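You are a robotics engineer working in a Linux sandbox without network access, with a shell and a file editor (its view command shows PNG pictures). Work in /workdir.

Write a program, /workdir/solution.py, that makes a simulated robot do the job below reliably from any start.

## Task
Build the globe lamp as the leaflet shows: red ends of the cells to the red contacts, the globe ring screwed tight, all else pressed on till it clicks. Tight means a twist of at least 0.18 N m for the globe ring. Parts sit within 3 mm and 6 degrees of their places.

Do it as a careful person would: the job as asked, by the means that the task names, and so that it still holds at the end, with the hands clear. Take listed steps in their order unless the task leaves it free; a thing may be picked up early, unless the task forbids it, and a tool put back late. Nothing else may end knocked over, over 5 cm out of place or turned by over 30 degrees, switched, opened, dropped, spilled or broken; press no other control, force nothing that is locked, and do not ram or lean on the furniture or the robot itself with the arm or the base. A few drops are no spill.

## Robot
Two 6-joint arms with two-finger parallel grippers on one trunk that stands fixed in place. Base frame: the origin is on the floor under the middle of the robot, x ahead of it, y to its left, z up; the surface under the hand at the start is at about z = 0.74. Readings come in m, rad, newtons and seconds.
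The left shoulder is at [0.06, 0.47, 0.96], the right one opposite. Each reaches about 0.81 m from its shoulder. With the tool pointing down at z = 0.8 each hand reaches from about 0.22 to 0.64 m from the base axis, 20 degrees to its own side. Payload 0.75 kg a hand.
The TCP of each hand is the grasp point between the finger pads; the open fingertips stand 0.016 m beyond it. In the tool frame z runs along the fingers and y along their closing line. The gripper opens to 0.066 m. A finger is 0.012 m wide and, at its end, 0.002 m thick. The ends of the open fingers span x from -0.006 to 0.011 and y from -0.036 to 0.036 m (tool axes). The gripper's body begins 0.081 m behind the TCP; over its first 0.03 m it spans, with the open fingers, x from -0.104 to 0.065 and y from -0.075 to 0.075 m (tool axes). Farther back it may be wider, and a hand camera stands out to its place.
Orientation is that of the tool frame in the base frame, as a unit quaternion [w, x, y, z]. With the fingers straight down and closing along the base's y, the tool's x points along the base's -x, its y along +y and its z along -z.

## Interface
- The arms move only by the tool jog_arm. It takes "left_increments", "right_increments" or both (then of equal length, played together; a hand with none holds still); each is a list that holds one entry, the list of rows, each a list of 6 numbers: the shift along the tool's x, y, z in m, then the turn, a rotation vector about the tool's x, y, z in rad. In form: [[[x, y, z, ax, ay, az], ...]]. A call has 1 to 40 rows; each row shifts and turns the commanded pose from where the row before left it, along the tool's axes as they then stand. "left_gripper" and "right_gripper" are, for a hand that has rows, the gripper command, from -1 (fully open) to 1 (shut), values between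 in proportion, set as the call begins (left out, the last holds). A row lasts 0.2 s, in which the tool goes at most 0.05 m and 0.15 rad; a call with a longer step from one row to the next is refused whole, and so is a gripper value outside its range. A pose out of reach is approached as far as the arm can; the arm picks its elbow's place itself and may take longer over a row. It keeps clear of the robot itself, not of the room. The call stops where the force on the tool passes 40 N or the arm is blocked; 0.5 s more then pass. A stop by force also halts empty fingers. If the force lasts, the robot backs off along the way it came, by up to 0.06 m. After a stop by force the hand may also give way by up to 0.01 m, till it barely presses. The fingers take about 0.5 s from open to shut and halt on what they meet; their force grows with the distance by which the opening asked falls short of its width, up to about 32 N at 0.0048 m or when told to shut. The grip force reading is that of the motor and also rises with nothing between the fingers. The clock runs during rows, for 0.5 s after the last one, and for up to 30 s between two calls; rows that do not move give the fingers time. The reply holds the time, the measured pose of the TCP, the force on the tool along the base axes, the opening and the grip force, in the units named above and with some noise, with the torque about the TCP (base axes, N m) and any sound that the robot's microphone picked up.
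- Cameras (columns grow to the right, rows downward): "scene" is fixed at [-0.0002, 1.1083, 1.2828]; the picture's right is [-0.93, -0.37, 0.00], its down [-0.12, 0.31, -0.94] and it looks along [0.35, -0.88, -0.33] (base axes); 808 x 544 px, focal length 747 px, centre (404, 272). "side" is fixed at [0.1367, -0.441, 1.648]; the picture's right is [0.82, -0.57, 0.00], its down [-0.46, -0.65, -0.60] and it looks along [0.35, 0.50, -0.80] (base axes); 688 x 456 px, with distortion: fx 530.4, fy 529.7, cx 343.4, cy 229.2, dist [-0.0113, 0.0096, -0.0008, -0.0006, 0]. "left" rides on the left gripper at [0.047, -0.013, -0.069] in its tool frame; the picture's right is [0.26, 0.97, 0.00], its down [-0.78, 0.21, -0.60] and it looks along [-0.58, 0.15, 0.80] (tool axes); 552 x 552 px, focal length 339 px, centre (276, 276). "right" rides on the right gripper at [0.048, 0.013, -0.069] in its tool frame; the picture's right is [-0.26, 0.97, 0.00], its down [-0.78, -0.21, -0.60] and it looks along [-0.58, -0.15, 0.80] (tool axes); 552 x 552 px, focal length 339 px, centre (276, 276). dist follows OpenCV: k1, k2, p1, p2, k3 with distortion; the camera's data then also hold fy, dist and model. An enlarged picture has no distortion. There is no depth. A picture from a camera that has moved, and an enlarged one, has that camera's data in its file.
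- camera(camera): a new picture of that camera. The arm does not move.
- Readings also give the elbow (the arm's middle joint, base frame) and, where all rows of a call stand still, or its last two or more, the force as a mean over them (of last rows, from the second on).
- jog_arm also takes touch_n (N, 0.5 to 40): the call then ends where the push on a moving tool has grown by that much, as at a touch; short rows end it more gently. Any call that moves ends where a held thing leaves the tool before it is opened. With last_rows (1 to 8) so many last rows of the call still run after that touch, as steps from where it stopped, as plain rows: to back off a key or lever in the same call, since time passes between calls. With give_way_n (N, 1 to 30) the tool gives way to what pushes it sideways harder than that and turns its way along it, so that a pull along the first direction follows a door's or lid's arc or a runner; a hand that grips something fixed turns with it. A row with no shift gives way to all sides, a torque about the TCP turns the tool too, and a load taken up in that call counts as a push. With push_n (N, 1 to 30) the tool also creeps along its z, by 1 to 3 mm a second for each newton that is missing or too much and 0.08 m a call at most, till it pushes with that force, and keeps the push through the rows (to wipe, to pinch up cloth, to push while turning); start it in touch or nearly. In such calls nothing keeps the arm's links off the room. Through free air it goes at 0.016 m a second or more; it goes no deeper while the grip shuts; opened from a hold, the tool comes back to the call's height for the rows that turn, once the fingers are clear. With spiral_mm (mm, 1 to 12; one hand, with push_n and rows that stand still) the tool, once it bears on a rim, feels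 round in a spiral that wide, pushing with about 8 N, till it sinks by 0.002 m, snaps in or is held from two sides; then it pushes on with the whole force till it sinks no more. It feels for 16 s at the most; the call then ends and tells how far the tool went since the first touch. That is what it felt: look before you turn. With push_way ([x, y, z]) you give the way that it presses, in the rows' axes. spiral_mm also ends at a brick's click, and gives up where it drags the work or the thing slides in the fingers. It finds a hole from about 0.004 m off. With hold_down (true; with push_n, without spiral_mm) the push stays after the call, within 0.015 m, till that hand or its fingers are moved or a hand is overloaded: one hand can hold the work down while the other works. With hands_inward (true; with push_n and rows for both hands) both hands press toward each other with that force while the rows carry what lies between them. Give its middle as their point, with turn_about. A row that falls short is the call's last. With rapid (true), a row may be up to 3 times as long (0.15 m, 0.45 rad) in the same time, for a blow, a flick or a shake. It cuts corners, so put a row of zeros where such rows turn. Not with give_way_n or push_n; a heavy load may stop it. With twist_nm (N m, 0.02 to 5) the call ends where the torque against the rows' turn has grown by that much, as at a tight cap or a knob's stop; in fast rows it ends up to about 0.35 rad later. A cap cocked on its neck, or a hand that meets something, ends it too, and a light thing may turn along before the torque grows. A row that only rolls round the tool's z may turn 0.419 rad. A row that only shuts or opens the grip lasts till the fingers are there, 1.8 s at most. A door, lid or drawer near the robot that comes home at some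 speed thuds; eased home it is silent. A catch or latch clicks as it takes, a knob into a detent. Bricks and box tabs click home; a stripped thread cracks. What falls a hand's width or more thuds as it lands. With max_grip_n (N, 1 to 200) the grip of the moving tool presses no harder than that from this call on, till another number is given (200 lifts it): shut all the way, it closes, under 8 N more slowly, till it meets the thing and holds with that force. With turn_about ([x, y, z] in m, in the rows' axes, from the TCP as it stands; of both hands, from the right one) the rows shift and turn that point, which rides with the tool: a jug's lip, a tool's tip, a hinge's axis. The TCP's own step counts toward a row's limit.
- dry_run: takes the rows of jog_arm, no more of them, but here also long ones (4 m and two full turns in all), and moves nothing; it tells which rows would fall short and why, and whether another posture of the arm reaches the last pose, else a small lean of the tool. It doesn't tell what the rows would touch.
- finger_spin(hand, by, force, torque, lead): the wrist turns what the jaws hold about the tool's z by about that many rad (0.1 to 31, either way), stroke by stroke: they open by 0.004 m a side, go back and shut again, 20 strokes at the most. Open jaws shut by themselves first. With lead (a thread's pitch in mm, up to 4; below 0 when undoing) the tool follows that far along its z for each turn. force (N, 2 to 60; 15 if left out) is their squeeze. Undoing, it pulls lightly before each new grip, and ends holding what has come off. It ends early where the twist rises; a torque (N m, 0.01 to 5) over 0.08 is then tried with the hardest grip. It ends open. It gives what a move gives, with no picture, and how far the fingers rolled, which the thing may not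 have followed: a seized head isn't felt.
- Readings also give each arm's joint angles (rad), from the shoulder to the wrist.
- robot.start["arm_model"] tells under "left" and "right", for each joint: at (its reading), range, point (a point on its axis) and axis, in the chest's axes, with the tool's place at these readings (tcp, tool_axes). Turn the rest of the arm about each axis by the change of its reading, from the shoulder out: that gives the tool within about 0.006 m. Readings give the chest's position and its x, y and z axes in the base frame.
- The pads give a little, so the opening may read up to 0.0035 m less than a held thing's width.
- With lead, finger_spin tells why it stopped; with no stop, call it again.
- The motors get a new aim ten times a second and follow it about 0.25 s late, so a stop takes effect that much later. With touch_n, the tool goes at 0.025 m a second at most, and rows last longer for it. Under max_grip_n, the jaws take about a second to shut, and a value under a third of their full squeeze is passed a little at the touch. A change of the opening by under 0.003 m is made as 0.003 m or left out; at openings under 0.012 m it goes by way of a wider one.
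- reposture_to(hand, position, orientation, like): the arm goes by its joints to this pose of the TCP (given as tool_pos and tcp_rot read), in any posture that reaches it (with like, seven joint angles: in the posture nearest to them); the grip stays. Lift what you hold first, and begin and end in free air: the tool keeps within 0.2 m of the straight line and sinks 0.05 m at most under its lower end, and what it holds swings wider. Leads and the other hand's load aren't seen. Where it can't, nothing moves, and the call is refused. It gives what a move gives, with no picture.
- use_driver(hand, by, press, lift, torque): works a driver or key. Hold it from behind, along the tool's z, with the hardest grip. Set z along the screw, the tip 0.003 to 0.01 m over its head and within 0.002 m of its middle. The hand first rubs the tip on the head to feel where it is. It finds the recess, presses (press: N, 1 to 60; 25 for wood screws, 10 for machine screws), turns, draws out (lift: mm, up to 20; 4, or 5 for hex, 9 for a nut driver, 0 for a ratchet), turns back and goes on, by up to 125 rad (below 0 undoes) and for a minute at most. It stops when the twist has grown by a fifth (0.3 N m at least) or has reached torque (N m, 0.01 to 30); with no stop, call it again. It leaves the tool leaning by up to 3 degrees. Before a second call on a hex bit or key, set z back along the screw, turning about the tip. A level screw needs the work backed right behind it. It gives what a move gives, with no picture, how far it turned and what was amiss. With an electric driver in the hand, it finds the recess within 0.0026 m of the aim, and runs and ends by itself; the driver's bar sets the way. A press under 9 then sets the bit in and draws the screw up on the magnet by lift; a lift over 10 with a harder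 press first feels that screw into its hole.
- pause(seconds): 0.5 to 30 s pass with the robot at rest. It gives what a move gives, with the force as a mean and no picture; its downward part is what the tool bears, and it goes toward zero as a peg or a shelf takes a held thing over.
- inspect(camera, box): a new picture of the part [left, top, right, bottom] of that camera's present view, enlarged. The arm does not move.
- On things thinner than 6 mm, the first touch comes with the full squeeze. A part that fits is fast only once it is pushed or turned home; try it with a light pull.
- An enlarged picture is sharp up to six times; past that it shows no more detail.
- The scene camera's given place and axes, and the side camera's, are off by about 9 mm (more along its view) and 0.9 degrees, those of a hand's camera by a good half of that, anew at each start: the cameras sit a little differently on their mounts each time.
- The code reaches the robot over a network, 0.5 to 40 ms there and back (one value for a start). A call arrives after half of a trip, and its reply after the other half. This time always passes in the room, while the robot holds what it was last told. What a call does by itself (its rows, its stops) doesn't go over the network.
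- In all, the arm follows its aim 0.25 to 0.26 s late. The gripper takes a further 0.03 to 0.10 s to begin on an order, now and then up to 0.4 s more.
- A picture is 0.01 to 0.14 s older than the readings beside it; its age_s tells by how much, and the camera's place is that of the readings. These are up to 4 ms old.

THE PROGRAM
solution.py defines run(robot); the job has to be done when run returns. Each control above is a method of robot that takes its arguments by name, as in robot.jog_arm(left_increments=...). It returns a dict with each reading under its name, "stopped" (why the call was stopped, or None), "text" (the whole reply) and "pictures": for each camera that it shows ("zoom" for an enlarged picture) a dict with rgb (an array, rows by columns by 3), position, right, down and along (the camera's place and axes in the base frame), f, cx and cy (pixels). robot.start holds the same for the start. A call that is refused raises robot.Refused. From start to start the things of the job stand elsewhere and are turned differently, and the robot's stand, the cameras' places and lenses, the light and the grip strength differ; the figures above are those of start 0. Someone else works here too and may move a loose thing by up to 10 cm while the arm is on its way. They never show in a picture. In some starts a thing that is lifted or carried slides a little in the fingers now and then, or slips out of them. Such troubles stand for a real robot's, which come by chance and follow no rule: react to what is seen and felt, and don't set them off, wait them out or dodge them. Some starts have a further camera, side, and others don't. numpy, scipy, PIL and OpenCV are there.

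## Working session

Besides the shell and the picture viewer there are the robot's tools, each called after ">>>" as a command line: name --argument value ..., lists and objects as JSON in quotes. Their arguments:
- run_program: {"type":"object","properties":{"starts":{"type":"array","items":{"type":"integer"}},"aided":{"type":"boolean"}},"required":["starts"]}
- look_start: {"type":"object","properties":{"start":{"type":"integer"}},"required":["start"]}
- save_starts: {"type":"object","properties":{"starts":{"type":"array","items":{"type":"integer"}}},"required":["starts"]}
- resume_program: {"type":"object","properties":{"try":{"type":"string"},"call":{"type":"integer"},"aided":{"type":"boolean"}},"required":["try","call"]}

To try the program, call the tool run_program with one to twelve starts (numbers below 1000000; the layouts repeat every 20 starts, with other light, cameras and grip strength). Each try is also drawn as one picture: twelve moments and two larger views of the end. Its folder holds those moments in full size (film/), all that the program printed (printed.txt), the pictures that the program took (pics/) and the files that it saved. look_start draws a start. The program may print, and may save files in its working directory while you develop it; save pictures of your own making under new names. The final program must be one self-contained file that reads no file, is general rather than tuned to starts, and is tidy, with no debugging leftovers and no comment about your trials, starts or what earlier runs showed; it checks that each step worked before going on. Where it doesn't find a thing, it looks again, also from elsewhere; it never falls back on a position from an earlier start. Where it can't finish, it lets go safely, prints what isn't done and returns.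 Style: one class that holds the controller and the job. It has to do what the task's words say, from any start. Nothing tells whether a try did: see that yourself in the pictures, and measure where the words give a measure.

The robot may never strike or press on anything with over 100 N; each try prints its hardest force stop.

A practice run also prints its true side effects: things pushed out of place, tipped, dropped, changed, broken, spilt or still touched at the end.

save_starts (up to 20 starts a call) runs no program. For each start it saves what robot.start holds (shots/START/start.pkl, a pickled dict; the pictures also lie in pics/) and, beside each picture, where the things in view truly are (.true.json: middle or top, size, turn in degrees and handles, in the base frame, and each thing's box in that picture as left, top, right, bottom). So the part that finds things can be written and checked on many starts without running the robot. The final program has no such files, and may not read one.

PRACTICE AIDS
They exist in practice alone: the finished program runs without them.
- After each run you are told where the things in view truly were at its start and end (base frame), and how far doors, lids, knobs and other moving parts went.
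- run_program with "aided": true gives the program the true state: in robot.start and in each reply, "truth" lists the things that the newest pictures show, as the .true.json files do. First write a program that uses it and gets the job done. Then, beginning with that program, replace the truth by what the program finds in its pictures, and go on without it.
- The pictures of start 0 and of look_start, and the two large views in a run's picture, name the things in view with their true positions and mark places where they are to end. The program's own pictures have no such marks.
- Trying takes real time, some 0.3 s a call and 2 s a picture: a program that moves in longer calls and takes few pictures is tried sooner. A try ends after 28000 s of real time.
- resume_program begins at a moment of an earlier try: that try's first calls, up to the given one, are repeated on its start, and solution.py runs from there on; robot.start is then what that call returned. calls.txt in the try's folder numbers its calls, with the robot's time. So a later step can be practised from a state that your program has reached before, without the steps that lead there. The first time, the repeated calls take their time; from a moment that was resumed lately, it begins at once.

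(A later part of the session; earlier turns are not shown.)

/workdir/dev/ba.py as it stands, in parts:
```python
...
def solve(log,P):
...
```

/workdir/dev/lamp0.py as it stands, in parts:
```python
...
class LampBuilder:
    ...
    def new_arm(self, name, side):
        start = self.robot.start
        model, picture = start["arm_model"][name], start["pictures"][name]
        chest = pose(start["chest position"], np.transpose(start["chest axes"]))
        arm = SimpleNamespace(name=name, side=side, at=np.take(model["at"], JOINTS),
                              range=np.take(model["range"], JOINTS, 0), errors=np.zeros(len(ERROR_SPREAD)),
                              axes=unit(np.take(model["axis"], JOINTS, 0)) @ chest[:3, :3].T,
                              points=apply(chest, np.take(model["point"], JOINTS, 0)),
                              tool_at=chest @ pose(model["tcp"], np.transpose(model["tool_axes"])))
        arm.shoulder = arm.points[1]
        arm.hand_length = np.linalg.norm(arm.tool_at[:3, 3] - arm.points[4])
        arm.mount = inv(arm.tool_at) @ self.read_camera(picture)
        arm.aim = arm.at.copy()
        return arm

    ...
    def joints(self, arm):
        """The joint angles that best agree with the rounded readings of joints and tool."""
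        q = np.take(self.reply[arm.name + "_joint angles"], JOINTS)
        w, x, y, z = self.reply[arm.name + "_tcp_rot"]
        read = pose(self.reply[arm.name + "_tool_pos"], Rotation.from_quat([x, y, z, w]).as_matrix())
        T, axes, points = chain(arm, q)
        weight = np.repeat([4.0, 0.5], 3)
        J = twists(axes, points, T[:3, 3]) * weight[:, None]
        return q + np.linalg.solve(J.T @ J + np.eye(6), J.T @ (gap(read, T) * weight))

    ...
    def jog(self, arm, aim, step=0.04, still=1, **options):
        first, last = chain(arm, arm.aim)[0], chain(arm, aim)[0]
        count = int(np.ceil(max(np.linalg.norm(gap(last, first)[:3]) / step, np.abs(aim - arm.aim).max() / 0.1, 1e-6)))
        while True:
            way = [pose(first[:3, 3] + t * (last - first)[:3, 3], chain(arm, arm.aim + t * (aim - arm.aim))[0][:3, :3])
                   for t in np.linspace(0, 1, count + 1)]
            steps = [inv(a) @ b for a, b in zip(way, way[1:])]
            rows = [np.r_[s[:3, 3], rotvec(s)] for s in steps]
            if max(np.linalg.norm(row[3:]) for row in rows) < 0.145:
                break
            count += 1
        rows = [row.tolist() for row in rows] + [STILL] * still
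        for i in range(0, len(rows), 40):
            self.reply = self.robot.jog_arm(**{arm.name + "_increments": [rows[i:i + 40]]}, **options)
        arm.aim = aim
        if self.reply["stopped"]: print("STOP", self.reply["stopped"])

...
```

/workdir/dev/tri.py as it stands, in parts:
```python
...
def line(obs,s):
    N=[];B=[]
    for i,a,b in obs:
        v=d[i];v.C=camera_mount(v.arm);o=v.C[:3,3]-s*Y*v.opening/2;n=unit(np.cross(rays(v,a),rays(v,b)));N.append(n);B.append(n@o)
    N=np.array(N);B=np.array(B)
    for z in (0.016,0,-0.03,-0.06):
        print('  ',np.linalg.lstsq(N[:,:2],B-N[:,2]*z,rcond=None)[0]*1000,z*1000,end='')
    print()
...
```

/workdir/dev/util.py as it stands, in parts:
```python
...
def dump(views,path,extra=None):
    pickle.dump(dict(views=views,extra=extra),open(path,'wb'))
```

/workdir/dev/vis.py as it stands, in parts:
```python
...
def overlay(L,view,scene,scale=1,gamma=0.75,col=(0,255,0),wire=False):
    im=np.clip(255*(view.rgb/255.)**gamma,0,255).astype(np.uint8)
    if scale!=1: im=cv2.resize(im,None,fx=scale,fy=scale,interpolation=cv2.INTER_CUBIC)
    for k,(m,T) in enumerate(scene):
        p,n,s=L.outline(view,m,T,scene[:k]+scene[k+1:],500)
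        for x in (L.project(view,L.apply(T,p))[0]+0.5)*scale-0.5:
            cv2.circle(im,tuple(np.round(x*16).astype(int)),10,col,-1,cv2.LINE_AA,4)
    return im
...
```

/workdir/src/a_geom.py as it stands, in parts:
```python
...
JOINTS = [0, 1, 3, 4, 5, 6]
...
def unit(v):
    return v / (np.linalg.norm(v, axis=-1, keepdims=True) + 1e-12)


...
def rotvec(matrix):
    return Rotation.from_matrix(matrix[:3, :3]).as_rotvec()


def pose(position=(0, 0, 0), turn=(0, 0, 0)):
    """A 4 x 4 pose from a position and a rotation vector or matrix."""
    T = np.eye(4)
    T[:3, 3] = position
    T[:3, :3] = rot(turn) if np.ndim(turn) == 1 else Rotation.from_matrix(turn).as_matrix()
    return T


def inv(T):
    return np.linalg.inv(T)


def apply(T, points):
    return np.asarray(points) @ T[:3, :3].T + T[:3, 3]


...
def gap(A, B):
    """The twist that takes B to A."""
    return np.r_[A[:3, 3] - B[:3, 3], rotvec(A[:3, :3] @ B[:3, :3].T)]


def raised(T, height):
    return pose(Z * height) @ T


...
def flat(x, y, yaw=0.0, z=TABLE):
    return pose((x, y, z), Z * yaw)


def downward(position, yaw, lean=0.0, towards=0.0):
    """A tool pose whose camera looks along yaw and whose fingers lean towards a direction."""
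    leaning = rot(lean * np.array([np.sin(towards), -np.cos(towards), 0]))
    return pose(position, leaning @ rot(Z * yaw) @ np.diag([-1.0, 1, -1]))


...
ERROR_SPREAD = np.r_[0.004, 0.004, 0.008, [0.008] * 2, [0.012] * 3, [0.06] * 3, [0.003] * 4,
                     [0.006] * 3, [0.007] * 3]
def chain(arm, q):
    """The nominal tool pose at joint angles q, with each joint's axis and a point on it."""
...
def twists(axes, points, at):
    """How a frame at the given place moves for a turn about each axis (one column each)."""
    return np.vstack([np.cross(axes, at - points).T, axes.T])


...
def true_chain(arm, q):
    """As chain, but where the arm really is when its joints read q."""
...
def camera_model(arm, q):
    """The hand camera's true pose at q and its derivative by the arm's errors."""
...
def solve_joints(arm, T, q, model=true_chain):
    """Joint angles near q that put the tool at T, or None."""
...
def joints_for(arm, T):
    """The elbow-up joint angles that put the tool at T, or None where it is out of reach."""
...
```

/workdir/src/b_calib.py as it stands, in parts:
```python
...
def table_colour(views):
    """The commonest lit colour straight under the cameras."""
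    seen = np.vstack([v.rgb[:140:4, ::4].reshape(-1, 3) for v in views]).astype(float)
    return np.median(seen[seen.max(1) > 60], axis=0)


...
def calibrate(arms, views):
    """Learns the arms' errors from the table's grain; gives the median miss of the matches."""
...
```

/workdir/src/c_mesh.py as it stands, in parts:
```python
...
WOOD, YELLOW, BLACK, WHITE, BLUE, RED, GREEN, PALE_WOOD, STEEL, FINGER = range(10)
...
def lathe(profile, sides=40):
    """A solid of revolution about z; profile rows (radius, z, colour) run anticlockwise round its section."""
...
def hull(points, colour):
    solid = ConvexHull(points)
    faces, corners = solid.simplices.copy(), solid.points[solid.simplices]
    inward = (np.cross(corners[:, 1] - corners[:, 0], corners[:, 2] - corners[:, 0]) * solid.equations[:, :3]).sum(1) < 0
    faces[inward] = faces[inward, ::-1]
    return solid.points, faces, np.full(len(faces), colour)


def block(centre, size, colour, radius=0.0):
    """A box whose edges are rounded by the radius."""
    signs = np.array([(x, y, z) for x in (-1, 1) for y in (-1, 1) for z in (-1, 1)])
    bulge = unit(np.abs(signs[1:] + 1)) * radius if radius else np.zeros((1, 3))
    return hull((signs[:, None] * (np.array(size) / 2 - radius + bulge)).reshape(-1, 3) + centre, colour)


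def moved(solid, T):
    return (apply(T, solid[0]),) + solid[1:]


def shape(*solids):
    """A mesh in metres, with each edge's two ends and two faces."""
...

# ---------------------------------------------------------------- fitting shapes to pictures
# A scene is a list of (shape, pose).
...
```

>>> run_program --starts '[3]'

```text
start 3: the program ran to its end; ended at 68 s after 69 calls; force stops 0; side effects: none; picture: runs/007_start3/film.png
truly, at the start (base frame, m): lamp base middle [0.36, 0.245, 0.761], turned 22.0 degrees; lamp globe middle [0.579, 0.102, 0.78], turned -63.0 degrees; lamp cell middle [0.311, -0.158, 0.757], turned -55.0 degrees; lamp cell middle [0.347, -0.133, 0.757], turned -55.0 degrees; cell cover middle [0.596, -0.125, 0.759], turned 178.0 degrees; light stick middle [0.505, -0.153, 0.753], turned 3.0 degrees; globe ring middle [0.308, -0.015, 0.749], turned 69.0 degrees; lamp hat middle [0.482, -0.048, 0.756], turned -38.0 degrees; wooden ring middle [0.448, 0.099, 0.745], turned -93.0 degrees; cell rest middle [0.328, -0.146, 0.746], turned -55.0 degrees
truly, at the end (base frame, m): lamp base middle [0.36, 0.245, 0.761], turned 22.0 degrees; lamp globe middle [0.579, 0.102, 0.78], turned -63.0 degrees; lamp cell middle [0.311, -0.158, 0.757], turned -55.0 degrees; lamp cell middle [0.347, -0.133, 0.757], turned -55.0 degrees; cell cover middle [0.596, -0.125, 0.759], turned 178.0 degrees; light stick middle [0.505, -0.153, 0.753], turned 3.0 degrees; globe ring middle [0.308, -0.015, 0.749], turned 69.0 degrees; lamp hat middle [0.482, -0.048, 0.756], turned -38.0 degrees; wooden ring middle [0.448, 0.099, 0.745], turned -93.0 degrees; cell rest middle [0.328, -0.146, 0.746], turned -55.0 degrees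; lamp leaflet middle [0.778, -0.009, 0.873], turned -90.0 degrees
4.8] | left_mean force: [1.16, -1.56, 5.78] | left_ft_torque: [0.33, 0.45, 0.06] | left_opening: 0.0 | left_gripper_force: 25.2 | left_joint angles:
clock: 56.2
left_tool_pos: [0.4727, 0.0469, 0.7547]
left_tcp_rot: [0.004, 0.39, 0.921, 0.0]
left_ft_force: [-17.4, 17.2, 14.8]
left_mean force: [1.16, -1.56, 5.78]
left_ft_torque: [0.33, 0.45, 0.06]
left_opening: 0.0
left_gripper_force: 25.2
left_joint angles: [0.799, 1.152, 0.0, 0.667, -0.003, 1.316, -0.002]
left_elbow: [0.2681, 0.256, 1.028]
right_tool_pos: [0.271, -0.5008, 0.9979]
right_tcp_rot: [-0.003, 0.003, 1.0, 0.008]
right_ft_force: [8.2, -0.6, 3.6]
right_mean force: [7.97, -0.08, 4.5]
right_ft_torque: [-0.03, 0.3, -0.06]
right_opening: 0.0661
right_gripper_force: 0.1
right_joint angles: [-0.159, -0.459, 0.0, 2.224, 0.016, 1.386, -0.159]
right_elbow: [-0.0188, -0.4571, 1.2549]
left joints allow a turn about the tool's z of: [2.967, -2.967]
chest position: [-0.0003, 0.0001, 0.9597]
chest axes: [[1.0, 0.0, 0.0003], [0.0, 1.0, -0.0001], [-0.0003, 0.0001, 1.0]]
pause None lag [ -1.5 -82.6  10.8   3.1  80.9  -1.4] dT [-2.6  3.  45.4  4.4  8.5  0.9] z [0.4727, 0.0469, 0.7547] [-17.8, 18.1, 14.9]
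    clock: 57.7 | left_tool_pos: [0.4727, 0.0469, 0.7547] | left_tcp_rot: [0.004, 0.39, 0.921, 0.0] | left_ft_force: [-17.8, 18.1, 14.9] | left_mean force: [-18.04, 18.44, 15.46] | left_ft_torque: [0.27, 0.34, 0.03] | left_opening: 0.0 | left_gripper_force: 25.6 | left_joint angl
rel -0.04 {} [ -4.3   4.5 -45.8] [17.8, -20.2, -8.7] None
rel 0.03 {} [  1.7  -1.3 -46.1] [0.1, -0.2, 4.6] None
push hold None lag [ -0.7 -81.6   8.6   2.3  80.3  -1.2] dT [-2.4  2.4 45.5  3.7  6.7  0.1] z [0.4723, 0.0477, 0.7546] [-1.0, 1.0, 19.0]
    clock: 63.6 | left_tool_pos: [0.4723, 0.0477, 0.7546] | left_tcp_rot: [0.004, 0.39, 0.921, 0.0] | left_ft_force: [-1.0, 1.0, 19.0] | left_mean force: [-9.67, 9.97, 18.03] | left_still pressing with: 15 | left_ft_torque: [0.38, 0.44, 0.0] | left_opening: 0.0 | left_gripper_for
pause None lag [ -0.7 -81.6   8.6   2.3  80.3  -1.2] dT [-2.4  2.4 45.5  3.7  6.7  0.1] z [0.4723, 0.0477, 0.7546] [-1.3, 1.7, 18.2]
    clock: 65.1 | left_tool_pos: [0.4723, 0.0477, 0.7546] | left_tcp_rot: [0.004, 0.39, 0.921, 0.0] | left_ft_force: [-1.3, 1.7, 18.2] | left_mean force: [-1.22, 1.27, 19.01] | left_still pressing with: 15 | left_ft_torque: [0.4, 0.55, 0.04] | left_opening: 0.0 | left_gripper_for
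rel -0.04 {} [ -4.1   4.5 -47.2] [18.1, -18.8, -7.4] None
rel 0.02 {} [ -2.7   3.1 -47.3] [2.7, -3.0, 7.3] None
```

```bash
cd /workdir && cut -c1-220 runs/007_start3/printed.txt | head -72
```

```text
1 [0. 0. 0. 0. 0. 0.] lag [ 2.3  9.3 11.2  1.1 -5.3  2. ]
1 [ 0.3 -0.3  7.4  0.1 -5.5  1.6] lag [ 2.7 10.6  4.8  2.1  1.2  1.9]
1 [ 1.2  3.2  7.3  0.1 -1.9  3.4] lag [ 2.4  8.1  5.9  3.  -1.3  1.6]
1 [ 3.2  2.7  9.3 -0.2 -1.5  3.9] lag [ 0.9  9.6  5.   4.3 -0.8  2.7]
1 [ 4.9  2.4 11.6 -0.1 -1.9  5.8] lag [-0.1 10.9  3.6  5.3  0.6  2.2]
1 [ 4.6  2.9 11.6  4.5 -2.1 10.4] lag [ 0.7 11.4  4.6  1.6  1.8 -0.8]
1 [ 5.6  6.  11.8  4.7  3.2 10.5] lag [ 0.3  9.3  5.4  2.4 -2.5  0.5]
1 [ 6.9  6.  11.8  4.7  3.2 10.8] lag [-0.3 10.3  6.4  3.5 -1.5  1.7]
1 [ 7.5  8.4 13.8  3.3  3.3 10.6] lag [-0.4  8.9  5.4  5.8 -0.6  3.4]
1 [ 8.2 10.  14.3  3.3  3.4 12.4] lag [-0.4  8.3  6.   6.9  0.4  3.2]
1 [ 7.8 10.1 17.3  9.4  3.2 14. ] lag [0.5 9.2 3.9 1.7 1.6 3. ]
1 [ 7.8  9.9 20.8  9.1  1.1 15.6] lag [ 1.1 10.4  1.4  3.1  4.6  2.9]
1 [ 7.8 13.7 19.3  9.   7.6 15.6] lag [ 1.7  7.6  3.9  4.1 -0.9  4.4]
1 [ 8.5 13.1 20.4  9.3  7.1 15.7] lag [1.7 9.2 3.8 4.8 0.6 5.8]
1 [10.6 16.4 20.7  8.9 12.2 26.6] lag [ 0.2  6.9  4.5  6.3 -3.4 -3.6]
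1 [10.2 16.7 22.5  9.4  8.6 26.5] lag [ 1.1  7.6  3.7  6.7  1.1 -2. ]
1 [10.2 17.  22.3 14.1  8.5 26.7] lag [ 1.8  8.3  4.9  3.   2.3 -0.7]
1 [10.4 17.1 23.7 14.1 11.9 26.6] lag [ 2.1  9.2  4.5  4.  -0.1  0.9]
1 [12.5 17.  23.9 13.8 12.2 29.5] lag [ 0.6 10.3  5.3  5.4  0.6 -0.5]
1 [13.3 16.9 27.8 13.7 11.8 29.6] lag [ 0.4 11.4  2.4  6.5  1.9  0.9]
1 [14.7 20.4 26.2 16.  17.5 38.8] lag [-0.4  8.9  5.   5.2 -2.7 -6.8]
1 [15.  19.8 29.1 16.8 15.8 38.2] lag [-0.1 10.5  3.2  5.4 -0.1 -4.7]
1 [14.8 21.3 29.3 17.1 17.2 38.7] lag [ 0.7 10.1  3.9  6.  -0.4 -3.7]
1 [17.  23.4 29.9 17.  21.4 40.2] lag [-0.8  9.   4.3  7.2 -3.7 -3.7]
1 [16.7 23.9 29.5 21.  22.3 40.4] lag [ 0.   9.4  5.7  4.2 -3.6 -2.4]
1 [16.8 24.2 29.8 21.  20.6 40.5] lag [ 0.6 10.1  6.4  5.1 -0.9 -0.9]
-1 [16.9 25.2 29.  21.2 22.4 40.5] lag [ -0.2 -21.9  -5.8   3.9  -3.6  -2.5]
-1 [17.  25.5 22.4 20.9 24.7 40.5] lag [ -0.9 -23.2  -0.2   3.2  -6.9  -4. ]
-1 [16.9 25.4 22.4 18.7 19.9 40.1] lag [ -1.4 -24.1  -1.2   4.5  -3.2  -5.1]
-1 [16.8 25.3 22.3 19.1 19.5 40.6] lag [ -1.9 -25.   -2.1   3.1  -3.8  -7.1]
-1 [16.8 25.  21.8 19.1 19.4 40.6] lag [ -2.4 -25.7  -2.6   2.1  -4.7  -8.6]
-1 [16.4 25.2 21.8 16.9 19.4 31.7] lag [ -2.6 -26.9  -3.6   3.2  -5.7  -1.1]
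-1 [16.4 25.1 20.8 16.7 19.4 31.7] lag [ -3.3 -27.8  -3.6   2.4  -6.7  -2.7]
-1 [16.2 25.3 16.8 15.7 19.2 31.3] lag [ -3.6 -29.   -0.6   2.5  -7.5  -3.8]
-1 [15.4 25.4 13.7 14.  19.  31.3] lag [ -3.4 -30.    1.6   3.1  -8.3  -5.2]
-1 [14.8 25.3 11.6 11.7 18.9 31.7] lag [ -3.5 -30.9   2.6   4.4  -9.2  -7.2]
-1 [14.8 25.3 11.6 11.7 18.9 31.7] lag [ -4.1 -31.9   1.6   3.4 -10.2  -8.7]
-1 [13.2 25.2 12.  13.4 17.3 27.7] lag [ -3.  -32.9   0.2   0.7  -9.6  -6.2]
-1 [12.6 22.6 12.  12.5  5.2 27.6] lag [ -3.1 -31.3  -0.8   0.6   1.5  -7.6]
-1 [12.6 22.5 11.9 12.1  5.4 26.5] lag [ -3.7 -32.2  -1.7   0.    0.4  -7.9]
-1 [12.7 22.6 11.9 10.4  5.  19.7] lag [ -4.4 -33.3  -2.6   0.7  -0.3  -2.7]
-1 [11.7 22.2  9.1 10.2  8.6 19.5] lag [ -4.  -33.9  -0.9  -0.1  -4.9  -4. ]
-1 [12.  20.9  9.2  4.9  8.1 19.4] lag [ -4.9 -33.6  -2.    4.2  -5.4  -5.4]
-1 [12.  20.6  8.7  4.9  8.  19.4] lag [ -5.4 -34.3  -2.5   3.2  -6.3  -6.8]
-1 [10.5 14.8  8.7  4.8  1.3 17.6] lag [ -4.6 -29.5  -3.5   2.3  -0.6  -6.6]
-1 [ 8.  15.   8.5  4.6  1.1 15.5] lag [ -2.6 -30.7  -4.3   1.6  -1.3  -6. ]
-1 [ 7.  15.   4.7  4.9  3.2 13.7] lag [ -2.3 -31.6  -1.5   0.3  -4.4  -5.7]
-1 [ 6.8 14.7  1.4  3.2  3.5 13.8] lag [ -2.7 -32.4   0.8   0.9  -5.8  -7.3]
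-1 [ 5.4 15.2 -3.7  3.1  5.7  5.3] lag [ -1.8 -33.9   4.9   0.1  -9.   -0.3]
-1 [ 4.9 15.2 -3.7  3.1  5.7  5.6] lag [ -1.9 -34.9   3.9  -0.9 -10.   -2.1]
-1 [ 4.7 15.1 -3.6 -3.4  2.   5.6] lag [ -2.4 -35.7   2.8   4.6  -7.3  -3.6]
-1 [ 4.7 15.1 -3.6 -3.4  2.   5.6] lag [ -3.  -36.7   1.8   3.6  -8.3  -5.1]
hover None lag [-3.   2.1  8.6  3.1 -8.6 -3.6] dT [ 0.3  1.4 -3.8 -0.6  3.6 -0.1] z [0.4697, 0.0487, 0.8038] [3.4, -3.5, 3.6]
    clock: 46.8 | left_tool_pos: [0.4697, 0.0487, 0.8038] | left_tcp_rot: [0.001, 0.389, 0.921, 0.001] | left_ft_force: [3.4, -3.5, 3.6] | left_ft_torque: [0.25, 0.15, -0.01] | left_opening: 0.0661 | left_gripper_force: 
shut None lag [-1.5  1.9  2.7  2.2  1.6 -1.3] dT [-0.6  1.2 -1.9  2.9  5.9  0.6] z [0.4706, 0.0488, 0.8019] [8.1, -8.7, 3.2]
    clock: 48.8 | left_tool_pos: [0.4706, 0.0488, 0.8019] | left_tcp_rot: [0.003, 0.39, 0.921, 0.0] | left_ft_force: [8.1, -8.7, 3.2] | left_mean force: [3.32, -4.3, 2.8] | left_ft_torque: [0.31, 0.19, 0.01] | left_openi
unreachable [0.5 0.1 0.7]
touch None lag [-1.5  1.9  2.7  2.2  1.6 -1.3] dT [-0.6  1.2 -1.9  2.9  5.9  0.6] z [0.4706, 0.0488, 0.8019] [8.1, -8.7, 3.2]
    clock: 48.8 | left_tool_pos: [0.4706, 0.0488, 0.8019] | left_tcp_rot: [0.003, 0.39, 0.921, 0.0] | left_ft_force: [8.1, -8.7, 3.2] | left_mean force: [3.32, -4.3, 2.8] | left_ft_torque: [0.31, 0.19, 0.01] | left_openi
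pause None lag [-1.5  1.9  2.7  2.2  1.6 -1.3] dT [-0.6  1.2 -1.9  2.9  5.9  0.6] z [0.4706, 0.0488, 0.8019] [8.0, -9.7, 2.6]
    clock: 50.2 | left_tool_pos: [0.4706, 0.0488, 0.8019] | left_tcp_rot: [0.003, 0.39, 0.921, 0.0] | left_ft_force: [8.0, -9.7, 2.6] | left_mean force: [8.32, -9.3, 2.82] | left_ft_torque: [0.33, 0.15, 0.05] | left_open
rel -0.04 {} [-4.3  4.3 16. ] [-2.4, 3.5, -8.3] None
rel 0.03 {} [-0.1  0.3  9.1] [3.1, -3.7, 2.4] None
push None lag [ -1.5 -82.6  10.8   3.1  80.9  -1.4] dT [-2.6  3.  45.4  4.4  8.5  0.9] z [0.4727, 0.0469, 0.7547] [-17.4, 17.2, 14.8]
    clock: 56.2 | left_tool_pos: [0.4727, 0.0469, 0.7547] | left_tcp_rot: [0.004, 0.39, 0.921, 0.0] | left_ft_force: [-17.4, 17.2, 14.8] | left_mean force: [1.16, -1.56, 5.78] | left_ft_torque: [0.33, 0.45, 0.06] | left_
clock: 56.2
left_tool_pos: [0.4727, 0.0469, 0.7547]
left_tcp_rot: [0.004, 0.39, 0.921, 0.0]
left_ft_force: [-17.4, 17.2, 14.8]
left_mean force: [1.16, -1.56, 5.78]
left_ft_torque: [0.33, 0.45, 0.06]
left_opening: 0.0
```

```bash
cd /workdir && cat > src/d_parts.py <<'E'


# ---------------------------------------------------------------- the lamp's parts (sizes in mm)
# Each part stands on its frame's origin; the cells' z runs to their red end, the base's x to its red contacts.

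def base_solids():
    neck = pose((-50, 0, 0))
    solids = [block((0, 0, 12), (180, 82.5, 24), YELLOW, 4.5),
              moved(lathe([(22, 24, YELLOW), (24, 24, YELLOW), (24, 42, YELLOW), (22, 42, YELLOW)]), neck),
              moved(lathe([(5, 24, BLACK), (11.5, 24, BLACK), (11.5, 30, BLACK), (5, 30, BLACK)], 24), neck)]
    for y in (-17, 17):
        solids += [block((38, y, 25.15), (59.6, 9.3, 2.3), BLACK)]
        solids += [block((38 + x, y, 32), (2.2, 13.2, 16), colour) for x, colour in ((35, RED), (-35, BLACK))]
        solids += [block((38 + x, y + side, 30), (5, 1.7, 12), BLACK) for x in (-22, 22) for side in (-10.8, 10.8)]
    return solids


def hat_solids():
    wire = 1.6 * np.array([(np.cos(a), np.sin(a)) for a in np.arange(6) * np.pi / 3])
    hoops = [np.c_[(9.2 + wire[:, 0]) * np.cos(a), wire[:, 1], 17.7 + (12.4 + wire[:, 0]) * np.sin(a)]
             for a in np.linspace(0, np.pi, 7)]
    cap = lathe([(0, 0, YELLOW), (27, 0, YELLOW), (27, 11.3, YELLOW), (8, 18.6, YELLOW), (0, 18.6, YELLOW)])
    return [cap] + [hull(np.vstack(pair), STEEL) for pair in zip(hoops, hoops[1:])]


SHAPES = {
    "base": shape(*base_solids()),
    "cell": shape(lathe([(0, -32.5, BLUE), (9.05, -32.5, BLUE), (9.05, 18.7, RED), (9.05, 31, RED), (3.7, 31, STEEL),
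                         (3.7, 32.4, STEEL), (0, 32.4, STEEL)], 24)),
    "cover": shape(block((0, 0, 13.15), (81.2, 66.8, 26.3), BLACK, 0.8), block((0, 0, 30.8), (40, 13, 17), BLACK, 2.5)),
    "stick": shape(lathe([(0, -4.6, STEEL), (3.3, -4.6, STEEL), (4.3, -1.6, STEEL), (4.3, 0, GREEN), (16.45, 0, GREEN),
                          (16.45, 3.3, GREEN), (8.6, 3.3, WHITE), (8.6, 44.6, WHITE), (6.6, 46.6, WHITE),
                          (0, 46.6, WHITE)], 28)),
    "globe": shape(lathe([(r, z, WHITE) for r, z in ((18.3, 0), (19.7, 0), (21.1, 4.9), (24.6, 4.9), (24.6, 8.3),
                                                     (21.1, 8.3), (21.1, 78), (20.1, 80), (18.3, 80))])),
    "ring": shape(lathe([(r, z, BLACK) for r, z in ((26.2, 0), (29.2, 0), (29.2, 16.5), (28.2, 17.5), (21.6, 17.5),
                                                    (21.6, 12.5), (26.2, 12.5))])),
    "hat": shape(*hat_solids()),
}
E
cat > src/t_ctl1.py <<'E'


SURVEY = [(0.27, 0.50, 1.00, 0, 0, 0), (0.40, 0.42, 0.95, 70, 15, -90), (0.46, 0.42, 0.91, -100, 20, 60),
          (0.50, 0.32, 0.98, -10, 5, 180), (0.28, 0.30, 0.90, 20, 18, 160), (0.45, 0.22, 0.89, -140, 25, -20),
          (0.27, 0.15, 1.02, 0, 8, 150), (0.46, 0.12, 0.97, 0, 8, -60), (0.36, 0.08, 0.89, 60, 22, -110),
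          (0.29, 0.00, 0.95, -50, 0, 0), (0.49, 0.02, 0.90, -110, 33, -45), (0.36, 0.03, 0.90, -10, 15, 10)]
STILL = [0.0] * 6
LAGS = np.array([(-3, -26, -8, -4, -3, -3), (1.5, 10, 4, 0, 2, 3)]) * 0.001
STIFFNESS = np.array([43, 265, 227, 10.4, 37, 10.4])
LEAST_MOVE = np.array([0.6, 1.5, 1.5, 1.5, 1.5, 4]) * 0.001


class Failed(Exception):
    pass


class LampBuilder:
    def __init__(self, robot):
        self.robot = robot
        self.reply = robot.start
        self.arms = [self.new_arm("left", 1), self.new_arm("right", -1)]

    def new_arm(self, name, side):
        start = self.robot.start
        model, picture = start["arm_model"][name], start["pictures"][name]
        chest = pose(start["chest position"], np.transpose(start["chest axes"]))
        arm = SimpleNamespace(name=name, side=side, at=np.take(model["at"], JOINTS),
                              range=np.take(model["range"], JOINTS, 0), errors=np.zeros(len(ERROR_SPREAD)),
                              axes=unit(np.take(model["axis"], JOINTS, 0)) @ chest[:3, :3].T,
                              points=apply(chest, np.take(model["point"], JOINTS, 0)),
                              tool_at=chest @ pose(model["tcp"], np.transpose(model["tool_axes"])), lags=LAGS.copy())
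        arm.shoulder = arm.points[1]
        arm.hand_length = np.linalg.norm(arm.tool_at[:3, 3] - arm.points[4])
        arm.mount = inv(arm.tool_at) @ self.read_camera(picture)
        arm.aim = arm.at.copy()
        return arm

    @staticmethod
    def read_camera(picture):
        return pose(picture["position"], np.transpose([picture[k] for k in ("right", "down", "along")]))

    def joints(self, arm):
        """The joint angles that best agree with the rounded readings of joints and tool."""
        q = np.take(self.reply[arm.name + "_joint angles"], JOINTS)
        w, x, y, z = self.reply[arm.name + "_tcp_rot"]
        read = pose(self.reply[arm.name + "_tool_pos"], Rotation.from_quat([x, y, z, w]).as_matrix())
        T, axes, points = chain(arm, q)
        weight = np.repeat([4.0, 0.5], 3)
        J = twists(axes, points, T[:3, 3]) * weight[:, None]
        return q + np.linalg.solve(J.T @ J + np.eye(6), J.T @ (gap(read, T) * weight))

    def tool(self, arm):
        return true_chain(arm, self.joints(arm))[0]

    def opening(self, arm):
        return self.reply[arm.name + "_opening"]

    def look(self, arm, box=None):
        if box is None:
            picture = self.robot.camera(camera=arm.name)["pictures"][arm.name]
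        else:
            picture = self.robot.inspect(camera=arm.name, box=box)["pictures"]["zoom"]
        q = solve_joints(arm, self.read_camera(picture) @ inv(arm.mount), self.joints(arm), chain)
        f = picture["f"]
        return SimpleNamespace(rgb=np.array(picture["rgb"]), arm=arm, q=q, C=camera_model(arm, q)[0],
                               K=np.array([[f, 0, picture["cx"] - 0.5], [0, f, picture["cy"] - 0.5], [0, 0, 1]]),
                               opening=self.opening(arm))

    def send(self, arm, aims, **options):
        """Sends motor aims as rows of tool increments."""
        way = [arm.aim]
        for aim in aims:
            step = gap(chain(arm, aim)[0], chain(arm, way[-1])[0])
            count = int(max(np.linalg.norm(step[:3]) / 0.046, np.linalg.norm(step[3:]) / 0.14)) + 1
            way += list(np.linspace(way[-1], aim, count + 1)[1:])
        poses = [chain(arm, q)[0] for q in way]
        steps = [inv(a) @ b for a, b in zip(poses, poses[1:])]
        rows = [np.r_[step[:3, 3], rotvec(step)].tolist() for step in steps]
        for first in range(0, len(rows), 40):
            self.reply = self.robot.jog_arm(**{arm.name + "_increments": [rows[first:first + 40]]}, **options)
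            arm.aim = way[min(first + 40, len(rows))]
            if self.reply["stopped"]:
                print("STOP", self.reply["stopped"])
                break

    def follow(self, arm, path, **options):
        """Takes the joints along a path, leading each by the lag at which friction lets it go."""
        q = self.joints(arm)
        lag, aims, way = arm.aim - q, [], np.zeros(6)
        for point in path:
            moving = np.abs(point - q) > LEAST_MOVE
            way = np.where(moving, np.sign(point - q), way)
            edge = np.where(way > 0, arm.lags[1], arm.lags[0])
            if aims:
                lag = np.where(moving, edge, lag)
            else:
                lag = np.where(moving & ((edge - lag) * way > 0), edge, lag)
                aims.append(q + lag - moving * way * LEAST_MOVE)
            q = np.where(moving, point, q)
            aims.append(q + lag)
        self.send(arm, aims, **options)
        return way

    def glide(self, arm, T, step=0.035, **options):
        """Moves the tool along a straight line, easing in and out."""
        q, goal = self.joints(arm), joints_for(arm, T)
        if goal is None:
            raise Failed("a pose is out of reach")
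        start = self.tool(arm)
        count = max(np.linalg.norm(gap(T, start)[:3]) / step, np.abs(goal - q).max() / (3.5 * step))
        path = []
        for t in np.linspace(0, 1, int(1.3 * count) + 3)[1:]:
            t = 0.6 * t * t * (3 - 2 * t) + 0.4 * t
            guess = q + t * (goal - q)
            between = pose(start[:3, 3] + t * (T - start)[:3, 3], true_chain(arm, guess)[0][:3, :3])
            point = solve_joints(arm, between, guess)
            path.append(guess if point is None else point)
        self.follow(arm, path, **options)

    def settle(self, arm, T, point=np.zeros(3), within=(0.5, 0.5, 1.5, 15, 15, 15), tries=8):
        """Nudges the joints till a point of the tool is within so many mm and mrad of where T puts it."""
        within = np.array(within) * 0.001
        for k in range(tries + 1):
            q = self.joints(arm)
            now, axes, points = true_chain(arm, q)
            miss = gap(T @ pose(point), now @ pose(point)) / within
            if np.abs(miss).max() < 1 or k == tries:
                return k, miss * within * 1000
            J = twists(axes, points, apply(now, point)) / within[:, None]
            used, step = np.zeros(6, bool), np.zeros(6)
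            while np.abs(miss - J @ step).max() > 0.45 and not used.all():
                rest = miss - J @ step
                gain = (J.T @ rest) ** 2 / (J ** 2).sum(0) * ~used * (1, 0.5, 0.7, 1, 1, 1)
                used[gain.argmax()] = True
                step[used] = np.linalg.lstsq(J[:, used], miss, rcond=None)[0]
            way = self.follow(arm, [q + step])
            after = self.joints(arm)
            stuck = (after - q) * way < 0.3 * np.abs(step)
            for j in np.flatnonzero(way):
                side, lag = int(way[j] > 0), arm.aim[j] - after[j]
                arm.lags[side, j] += (0.8 if stuck[j] else 0.4) * (lag - arm.lags[side, j])

    def grip(self, arm, opening, force=200, rows=1):
        self.send(arm, [arm.aim] * rows, max_grip_n=force, **{arm.name + "_gripper": float(np.clip(1 - opening / 0.033, -1, 1))})

    def load(self, arm, force, point=np.zeros(3)):
        """How far the motor aims have to lead for a point of the tool to bear on something with a force."""
        now, axes, points = true_chain(arm, self.joints(arm))
        return twists(axes, points, apply(now, point))[:3].T @ force / STIFFNESS

    def park(self, arm):
        self.glide(arm, downward((0.27, 0.5 * arm.side, 1.0), 0), 0.04)

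    def survey(self):
        views = []
        for arm in self.arms:
            self.park(arm)
        for arm in self.arms:
            for x, y, z, yaw, lean, towards in SURVEY:
                yaw, lean, towards = np.radians([yaw * arm.side, lean, towards * arm.side])
                T = downward((x, y * arm.side, z), yaw, lean, towards)
                if joints_for(arm, T) is not None:
                    self.glide(arm, T, 0.045)
                    views.append(self.look(arm))
            self.park(arm)
        return views
E
cat > dev/build.sh <<'E'
cd /workdir && cat src/a_geom.py src/b_calib.py src/c_mesh.py src/d_parts.py src/t_ctl1.py > dev/lamp1.py
E
sh dev/build.sh
cat > dev/exp.py <<'E'
from lamp1 import *
import lamp1 as L, pickle, os, time, vis
np.set_printoptions(precision=1,suppress=True,linewidth=200)
NAMES={'lamp base':'base','lamp cell':'cell','cell cover':'cover','light stick':'stick','lamp globe':'globe','globe ring':'ring','lamp hat':'hat'}
class Spy:
    def __init__(s,robot): s.r=robot; s.start=robot.start; s.Refused=robot.Refused; s.n=0; s.last=None
    def __getattr__(s,k):
        f=getattr(s.r,k)
        def g(**kw):
            r=f(**kw); s.n+=1
            extra={k:v for k,v in r.items() if k not in s.start and 'mean force' not in k and 'joints allow' not in k and k not in('pictures','truth')}
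            if extra: print('   [%d %s]'%(s.n,k),extra)
            if 'truth' in r: s.truth=r['truth']
            return r
        return g
class Exp(LampBuilder):
    def __init__(s,robot,start):
        super().__init__(Spy(robot)); s.log=[]; s.k=0
        f=f'/workdir/dev/cache/cal{start}.pkl'
        if not os.path.exists(f):
            v=s.survey(); pickle.dump(dict(views=v,extra=(s.arms,robot.start.get('truth'))),open(f'/workdir/dev/cache/survey{start}.pkl','wb'))
            print('miss',calibrate(s.arms,v))
            pickle.dump([(a.errors,table_colour([x for x in v if x.arm is a])) for a in s.arms],open(f,'wb'))
        for a,(e,c) in zip(s.arms,pickle.load(open(f,'rb'))): a.errors,a.table_colour=e,c
    def send(s,arm,aims,**o):
        super().send(arm,aims,**o)
        s.log.append((arm.name,arm.aim,s.joints(arm),s.reply[arm.name+'_ft_force'],s.reply[arm.name+'_ft_torque']))
    def save(s,name='log.pkl'): pickle.dump((s.arms,s.log),open(name,'wb'))
    def truth(s,name,k=0):
        t=[t for t in s.robot.start['truth'] if NAMES.get(t['name'])==name][k]
        T=flat(*t['centre'][:2],np.radians(t['yaw']))
        return T@pose((0,0,0.017),Y*np.pi/2) if name=='cell' else T
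    def shot(s,view,scene,tag=''):
        s.k+=1; cv2.imwrite('o%02d%s.jpg'%(s.k,tag),vis.overlay(L,view,scene)[:,:,::-1])
    def state(s,a,tag=''):
        print(tag,'tool',s.tool(a)[:3,3]*1000-(0,0,740),'lag',(a.aim-s.joints(a))*1000,'F',s.reply[a.name+'_ft_force'],'open %.1f'%(s.opening(a)*1000),s.reply[a.name+'_gripper_force'])
E
cd dev && python3 - <<'E'
from exp import *
for r,st in (('005_start7',7),('006_start3',3)):
    d=pickle.load(open(f'../runs/{r}/close.pkl','rb')); s=pickle.load(open(f'../runs/{r}/survey.pkl','rb'))['views']
    pickle.dump([(a.errors,table_colour([v for v in s if v.arm.name==a.name])) for a in d['extra'][0]],open(f'cache/cal{st}.pkl','wb'))
E
cd .. && cat > solution.py <<'E'
import sys; sys.path.insert(0,'/workdir/dev')
from exp import *
def run(robot):
    b=Exp(robot,3); a=b.arms[0]; b.park(b.arms[1])
    rng=np.random.default_rng(0)
    for a in b.arms:
      for i in range(7):
        T=downward((rng.uniform(0.3,0.45),a.side*rng.uniform(0.08,0.25),0.90),rng.uniform(-1.5,1.5))
        b.glide(a,T); e0=gap(T,b.tool(a))*1000; r=b.settle(a,T); 
        T=raised(T,-0.02); b.glide(a,T,0.006); e1=gap(T,b.tool(a))*1000; r2=b.settle(a,T)
        print(e0[:3],r[0],r[1][:3],'| down',e1[:3],r2[0],r2[1])
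      print(a.lags*1000); b.park(a)
    a=b.arms[0]
    b.grip(a,0.0)
    T=downward((0.37,0.09,0.80),-0.8); b.glide(a,raised(T,0.1)); b.glide(a,T); b.settle(a,T); b.state(a,'hover')
    for z in (-0.03,-0.04,-0.043,-0.046,-0.049): b.glide(a,raised(T,z),0.006); b.state(a,'down')
    aim=b.joints(a)+a.lags.mean(0)
    for F in (0,5,10,15,20,25,30,20,10,0,-5):
        b.send(a,[aim+b.load(a,-Z*F)]*2); b.state(a,F)
    b.glide(a,T); b.state(a,'up')
    b.save()
E
```

```text
(no output)
```

>>> run_program --starts '[3]'

```text
start 3: the program ran to its end; ended at 229 s after 164 calls; force stops 0; side effects: none; picture: runs/008_start3/film.png
truly, at the start (base frame, m): lamp base middle [0.36, 0.245, 0.761], turned 22.0 degrees; lamp globe middle [0.579, 0.102, 0.78], turned -63.0 degrees; lamp cell middle [0.311, -0.158, 0.757], turned -55.0 degrees; lamp cell middle [0.347, -0.133, 0.757], turned -55.0 degrees; cell cover middle [0.596, -0.125, 0.759], turned 178.0 degrees; light stick middle [0.505, -0.153, 0.753], turned 3.0 degrees; globe ring middle [0.308, -0.015, 0.749], turned 69.0 degrees; lamp hat middle [0.482, -0.048, 0.756], turned -38.0 degrees; wooden ring middle [0.448, 0.099, 0.745], turned -93.0 degrees; cell rest middle [0.328, -0.146, 0.746], turned -55.0 degrees
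truly, at the end (base frame, m): lamp base middle [0.36, 0.245, 0.761], turned 22.0 degrees; lamp globe middle [0.579, 0.102, 0.78], turned -63.0 degrees; lamp cell middle [0.311, -0.158, 0.757], turned -55.0 degrees; lamp cell middle [0.347, -0.133, 0.757], turned -55.0 degrees; cell cover middle [0.596, -0.125, 0.759], turned 178.0 degrees; light stick middle [0.505, -0.153, 0.753], turned 3.0 degrees; globe ring middle [0.308, -0.015, 0.749], turned 69.0 degrees; lamp hat middle [0.482, -0.048, 0.756], turned -38.0 degrees; wooden ring middle [0.448, 0.099, 0.745], turned -93.0 degrees; cell rest middle [0.328, -0.146, 0.746], turned -55.0 degrees; lamp leaflet middle [0.778, -0.009, 0.873], turned -90.0 degrees
n [-0.6 -0.7 -1.1] 4 [ 0.3  0.4  0.1  2.7  0.5 -0.8]
[-0.   0.6  1.4] 1 [-0.1  0.3  1. ] | down [-0.  -0.1  0.8] 0 [-0.  -0.1  0.8  2.2 -2.8 -8.1]
[0.8 0.6 2.4] 3 [-0.  -0.4  0.8] | down [-0.7 -0.9  0.9] 3 [ 0.1 -0.4 -0.5 -5.8  1.6  0.3]
[-0.1 -0.5 -1. ] 0 [-0.1 -0.5 -1. ] | down [ 0.4 -1.4  0.3] 8 [ 1.1 -0.3  1.1  2.8 -6.8 -4.9]
[-1.4  0.3 -1.3] 2 [ 0.2  0.4 -0.1] | down [-1.  -1.3 -1.2] 4 [ 0.2 -0.2 -0.1 -1.4  3.7 -0.2]
[-1.2  0.3 -3.7] 2 [0.2 0.4 1.3] | down [ 0.1 -0.8 -0.6] 8 [ 0.1 -0.5 -1.4 -1.8 -0.8  0.5]
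[-0.1  1.3  1.5] 6 [-0.1 -0.5 -0.2] | down [ 0.2 -0.1  0.5] 0 [ 0.2 -0.1  0.5 -1.7  3.3 -9.8]
[[  1.  -20.5  -6.8 -12.2  -5.5  -1.6]
 [  5.9  15.5   7.   -5.6   0.4  11.9]]
hover tool [370.4  89.9  61.1] lag [ -1.5 -33.8   5.6   4.8  -2.9  -0.5] F [10.5, -13.9, -6.6] open 0.0 25.4
down tool [371.3  89.2  29.3] lag [-1.4  5.3 12.7  6.7 -7.  -7.4] F [1.3, -1.5, 4.7] open 0.0 25.5
down tool [370.5  89.7  19.1] lag [-1.8  6.6  9.8  5.4 -6.7 -7.2] F [-1.8, -0.7, 4.8] open 0.0 26.0
down tool [371.   89.5  17.8] lag [-1.3  3.9  9.9  6.1 -7.6 -8.2] F [1.1, -0.6, 3.6] open 0.0 26.1
down tool [371.1  89.2  15.8] lag [-1.6 13.6  7.2  6.  -4.5 -7.9] F [-5.1, 5.2, 7.8] open 0.0 25.4
down tool [371.1  89.1  15.9] lag [ -1.6  19.9   6.1   5.9 -10.6  -7.9] F [-10.0, 11.5, 12.9] open 0.0 26.1
0 tool [372.1  88.7  16.9] lag [  0.3 -12.6   4.1   3.4  -5.8  -2.5] F [-7.1, 8.7, -0.6] open 0.0 25.7
5 tool [373.   87.4  17.2] lag [-0.2 -2.9  9.5  3.8  1.5 -2.4] F [4.5, -6.1, 1.0] open 0.0 25.8
10 tool [371.8  89.1  15.8] lag [-0.1  6.6  9.2  4.1  2.2 -2.5] F [3.7, -3.2, 4.4] open 0.0 26.1
15 tool [371.7  89.3  15.7] lag [-0.  15.9 13.8  4.3  2.1 -2.5] F [1.7, -2.7, 8.5] open 0.0 25.7
20 tool [371.8  89.4  15.8] lag [-0.  25.4 19.1  4.8  2.3 -2.5] F [7.2, -7.4, 13.3] open 0.0 26.1
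25 tool [371.8  89.4  15.9] lag [-0.2 36.  22.4  5.2  4.5 -2.5] F [7.3, -9.0, 19.4] open 0.0 26.2
30 tool [371.8  89.5  15.9] lag [ 0.3 45.3 27.6  3.9  4.7  1. ] F [4.4, -7.0, 23.1] open 0.0 25.7
20 tool [371.9  89.3  15.8] lag [ 0.5 26.  18.1  2.9  3.9  1. ] F [3.2, -4.8, 16.0] open 0.0 25.8
10 tool [371.2  89.9  15.7] lag [ 0.4  6.3  9.2  2.8 -3.  -0.7] F [-9.4, 11.9, 5.5] open 0.0 25.9
0 tool [371.7  89.3  16.1] lag [  0.6 -12.6   0.6   2.7  -3.3  -0.6] F [-7.0, 7.8, -0.8] open 0.0 26.0
-5 tool [373.9  87.   17.3] lag [  0.5 -21.8   0.2   5.1   3.7  -2.7] F [3.7, -3.8, -3.3] open 0.0 25.8
up tool [371.5  89.5  59.9] lag [  0.1 -34.9   5.    9.1   9.7  -7.9] F [10.3, -13.2, -6.5] open 0.0 25.8
```

```bash
cd /workdir/dev && head -17 ../runs/008_start3/printed.txt | cut -c1-150 && cat > t3.py <<'E'
from exp import *
np.set_printoptions(precision=2)
arms,log=pickle.load(open('../runs/008_start3/log.pkl','rb'))
for a in arms:
    rows=[l for l in log if l[0]==a.name]
    lag=np.array([l[1]-l[2] for l in rows]); tau=[];A=[];Fs=[];tf=[]
    for l in rows:
        T,ax,p=chain(a,l[2]); J=twists(ax,p,T[:3,3]); tau.append(J.T@np.r_[l[3],l[4]]); tf.append(J[:3].T@l[3])
        P=np.linalg.pinv(J[:3].T); A.append(np.c_[P*(l[1]-l[2]),P]); Fs.append(l[3])
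    tau=np.array(tau)
    for j in range(6):
        c=np.polyfit(lag[:,j],tau[:,j],1); print(j,c,np.std(tau[:,j]-np.polyval(c,lag[:,j])),np.std(tau[:,j]),np.std(lag[:,j])*1000)
    A=np.vstack(A);Fs=np.concatenate(Fs); x=np.linalg.lstsq(A,Fs,rcond=None)[0]; print(x,np.std(Fs-A@x),np.std(Fs))
E
python3 t3.py
```

```text
[-1.6  0.3 -1.3] 5 [-0.2  0.4 -0.2] | down [-1.7 -0.  -1.5] 5 [-0.1  0.1 -1.   1.2  1.4 -0.1]
[-2.4  2.3 -5.1] 2 [-0.  -0.1  1.4] | down [-1.   1.  -1.1] 8 [ 0.1  0.8 -1.8 12.  -1.3 -6.1]
[ 0.4 -0.6  1.9] 3 [ 0.3 -0.4  0.4] | down [-0.4  0.7  0.4] 6 [ 0.2  0.4 -0.8  1.2  2.5 -2.1]
[-0.3  0.5  1.5] 0 [-0.3  0.5  1.5] | down [-0.9  0.8  0.9] 7 [-0.2  0.1  0.3  7.8  2.9 -0.6]
[ 0.2 -1.5  2.3] 6 [-0.2  0.3 -0.7] | down [-1.4  0.9  2.2] 4 [-0.3  0.1  1.3  1.4 -1.   3.5]
[-2.6  1.3 -6.6] 6 [ 0.4 -0.1  0.3] | down [-0.5  0.  -0.2] 5 [ 0.2  0.1  0.4 -1.5  4.2  4.7]
[ 1.6 -0.2  0.7] 5 [-0.1  0.2  0.2] | down [-0.2 -0.3 -0.6] 0 [-0.2 -0.3 -0.6 -1.1  3.6  0.3]
[[ -2.4 -26.6  -8.   -3.5   2.2  -3. ]
 [  4.2  11.4   4.    3.5   7.7   2. ]]
[ 0.   0.7 -1. ] 4 [-0.2  0.5  0.3] | down [-0.6 -0.7 -1.1] 4 [ 0.3  0.4  0.1  2.7  0.5 -0.8]
[-0.   0.6  1.4] 1 [-0.1  0.3  1. ] | down [-0.  -0.1  0.8] 0 [-0.  -0.1  0.8  2.2 -2.8 -8.1]
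[0.8 0.6 2.4] 3 [-0.  -0.4  0.8] | down [-0.7 -0.9  0.9] 3 [ 0.1 -0.4 -0.5 -5.8  1.6  0.3]
[-0.1 -0.5 -1. ] 0 [-0.1 -0.5 -1. ] | down [ 0.4 -1.4  0.3] 8 [ 1.1 -0.3  1.1  2.8 -6.8 -4.9]
[-1.4  0.3 -1.3] 2 [ 0.2  0.4 -0.1] | down [-1.  -1.3 -1.2] 4 [ 0.2 -0.2 -0.1 -1.4  3.7 -0.2]
[-1.2  0.3 -3.7] 2 [0.2 0.4 1.3] | down [ 0.1 -0.8 -0.6] 8 [ 0.1 -0.5 -1.4 -1.8 -0.8  0.5]
[-0.1  1.3  1.5] 6 [-0.1 -0.5 -0.2] | down [ 0.2 -0.1  0.5] 0 [ 0.2 -0.1  0.5 -1.7  3.3 -9.8]
[[  1.  -20.5  -6.8 -12.2  -5.5  -1.6]
0 [-44.31   0.05] 0.31408724412906824 0.3363483345078197 2.7153560249397284
1 [-77.7   -0.83] 1.9592888773309824 2.568573713175581 21.37689955572511
2 [-269.02   -0.21] 2.348711675789655 3.0180391293997157 7.045222024800644
3 [-9.56  0.02] 0.1258499312612526 0.13096331111710688 3.7923522672970473
4 [-30.59  -0.44] 1.9155722232313706 1.9235771629664582 5.731546138343038
5 [-2.34 -0.  ] 0.033516873657360724 0.03485320681968398 4.087179737192357
[   -73.91   -147.45   -298.06   -114.33   -168.93 151223.85     -0.48     -1.92      0.93      0.85     -1.78   -967.82] 4.280085776318305 6.751159500906172
0 [-35.19   0.09] 0.35359553760706786 0.36608342816591644 2.6940281817529246
1 [-47.33   0.07] 1.2960294673833543 1.5553154933246744 18.16748785885831
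2 [-364.51   -0.03] 1.6913225190866321 2.901716033120221 6.4684638257894855
3 [-10.84  -0.11] 0.1525001113647209 0.1572405189575662 3.5346647960357784
4 [88.15 -0.01] 1.7615611201155352 1.7975002983719628 4.05741885269246
5 [-3.79  0.02] 0.04293013865901091 0.04620931858352156 4.516759719756045
[  -107.67   -126.26   -485.71   -127.94   -209.22 151454.36      0.15     -0.13     -0.03     -0.83     -0.6    -775.06] 3.1333792153264772 5.942534438132355
```

```bash
cd /workdir/dev && cat > lay.py <<'E'
import json,glob,numpy as np,cv2
def things(s):
    out={}
    for f in sorted(glob.glob(f'/workdir/shots/{s}/pics/*.true.json')):
        for t in json.load(open(f))['things']: out[(t['name'],tuple(t['centre']))]=t
    return list(out.values())
if __name__=='__main__':
    ims=[]
    for s in range(20):
        im=np.full((300,480,3),235,np.uint8); P=lambda x,y:(int(240-y*420),int(330-x*420+20))
        for sy in(1,-1):
            for r,c in((0.57,(150,200,150)),(0.68,(200,200,150))): cv2.circle(im,P(0.06,sy*0.47),int(r*420),c,1)
        cv2.line(im,P(0.195,1),P(0.195,-1),(0,0,0))
        for t in things(s):
            c=np.array(t['centre'][:2]);a=np.radians(t['yaw']);R=np.array([[np.cos(a),-np.sin(a)],[np.sin(a),np.cos(a)]])
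            col={'lamp base':(0,180,230),'lamp cell':(200,80,0),'cell cover':(0,0,0),'light stick':(0,160,0),'lamp globe':(200,0,200),'globe ring':(60,60,60),'lamp hat':(0,180,230),'wooden ring':(60,100,160),'cell rest':(60,100,160)}.get(t['name'],(0,0,255))
            if t['name'] in('lamp globe','globe ring','lamp hat','wooden ring','light stick'): cv2.circle(im,P(*c),int(t['size'][0]*210),col,2)
            else: cv2.polylines(im,[np.array([P(*(c+R@(np.array(k)*t['size'][:2]/2))) for k in((1,1),(1,-1),(-1,-1),(-1,1))])],True,col,2)
            if t['name']=='lamp base': cv2.circle(im,P(*(c+R@[-0.05,0])),10,col,2)
        cv2.putText(im,str(s),(5,25),0,0.8,(0,0,0),2); ims.append(im)
    cv2.imwrite('a.png',np.vstack([np.hstack(ims[i:i+4]) for i in range(0,20,4)]))
E
python3 lay.py
```

```text
(no output)
```

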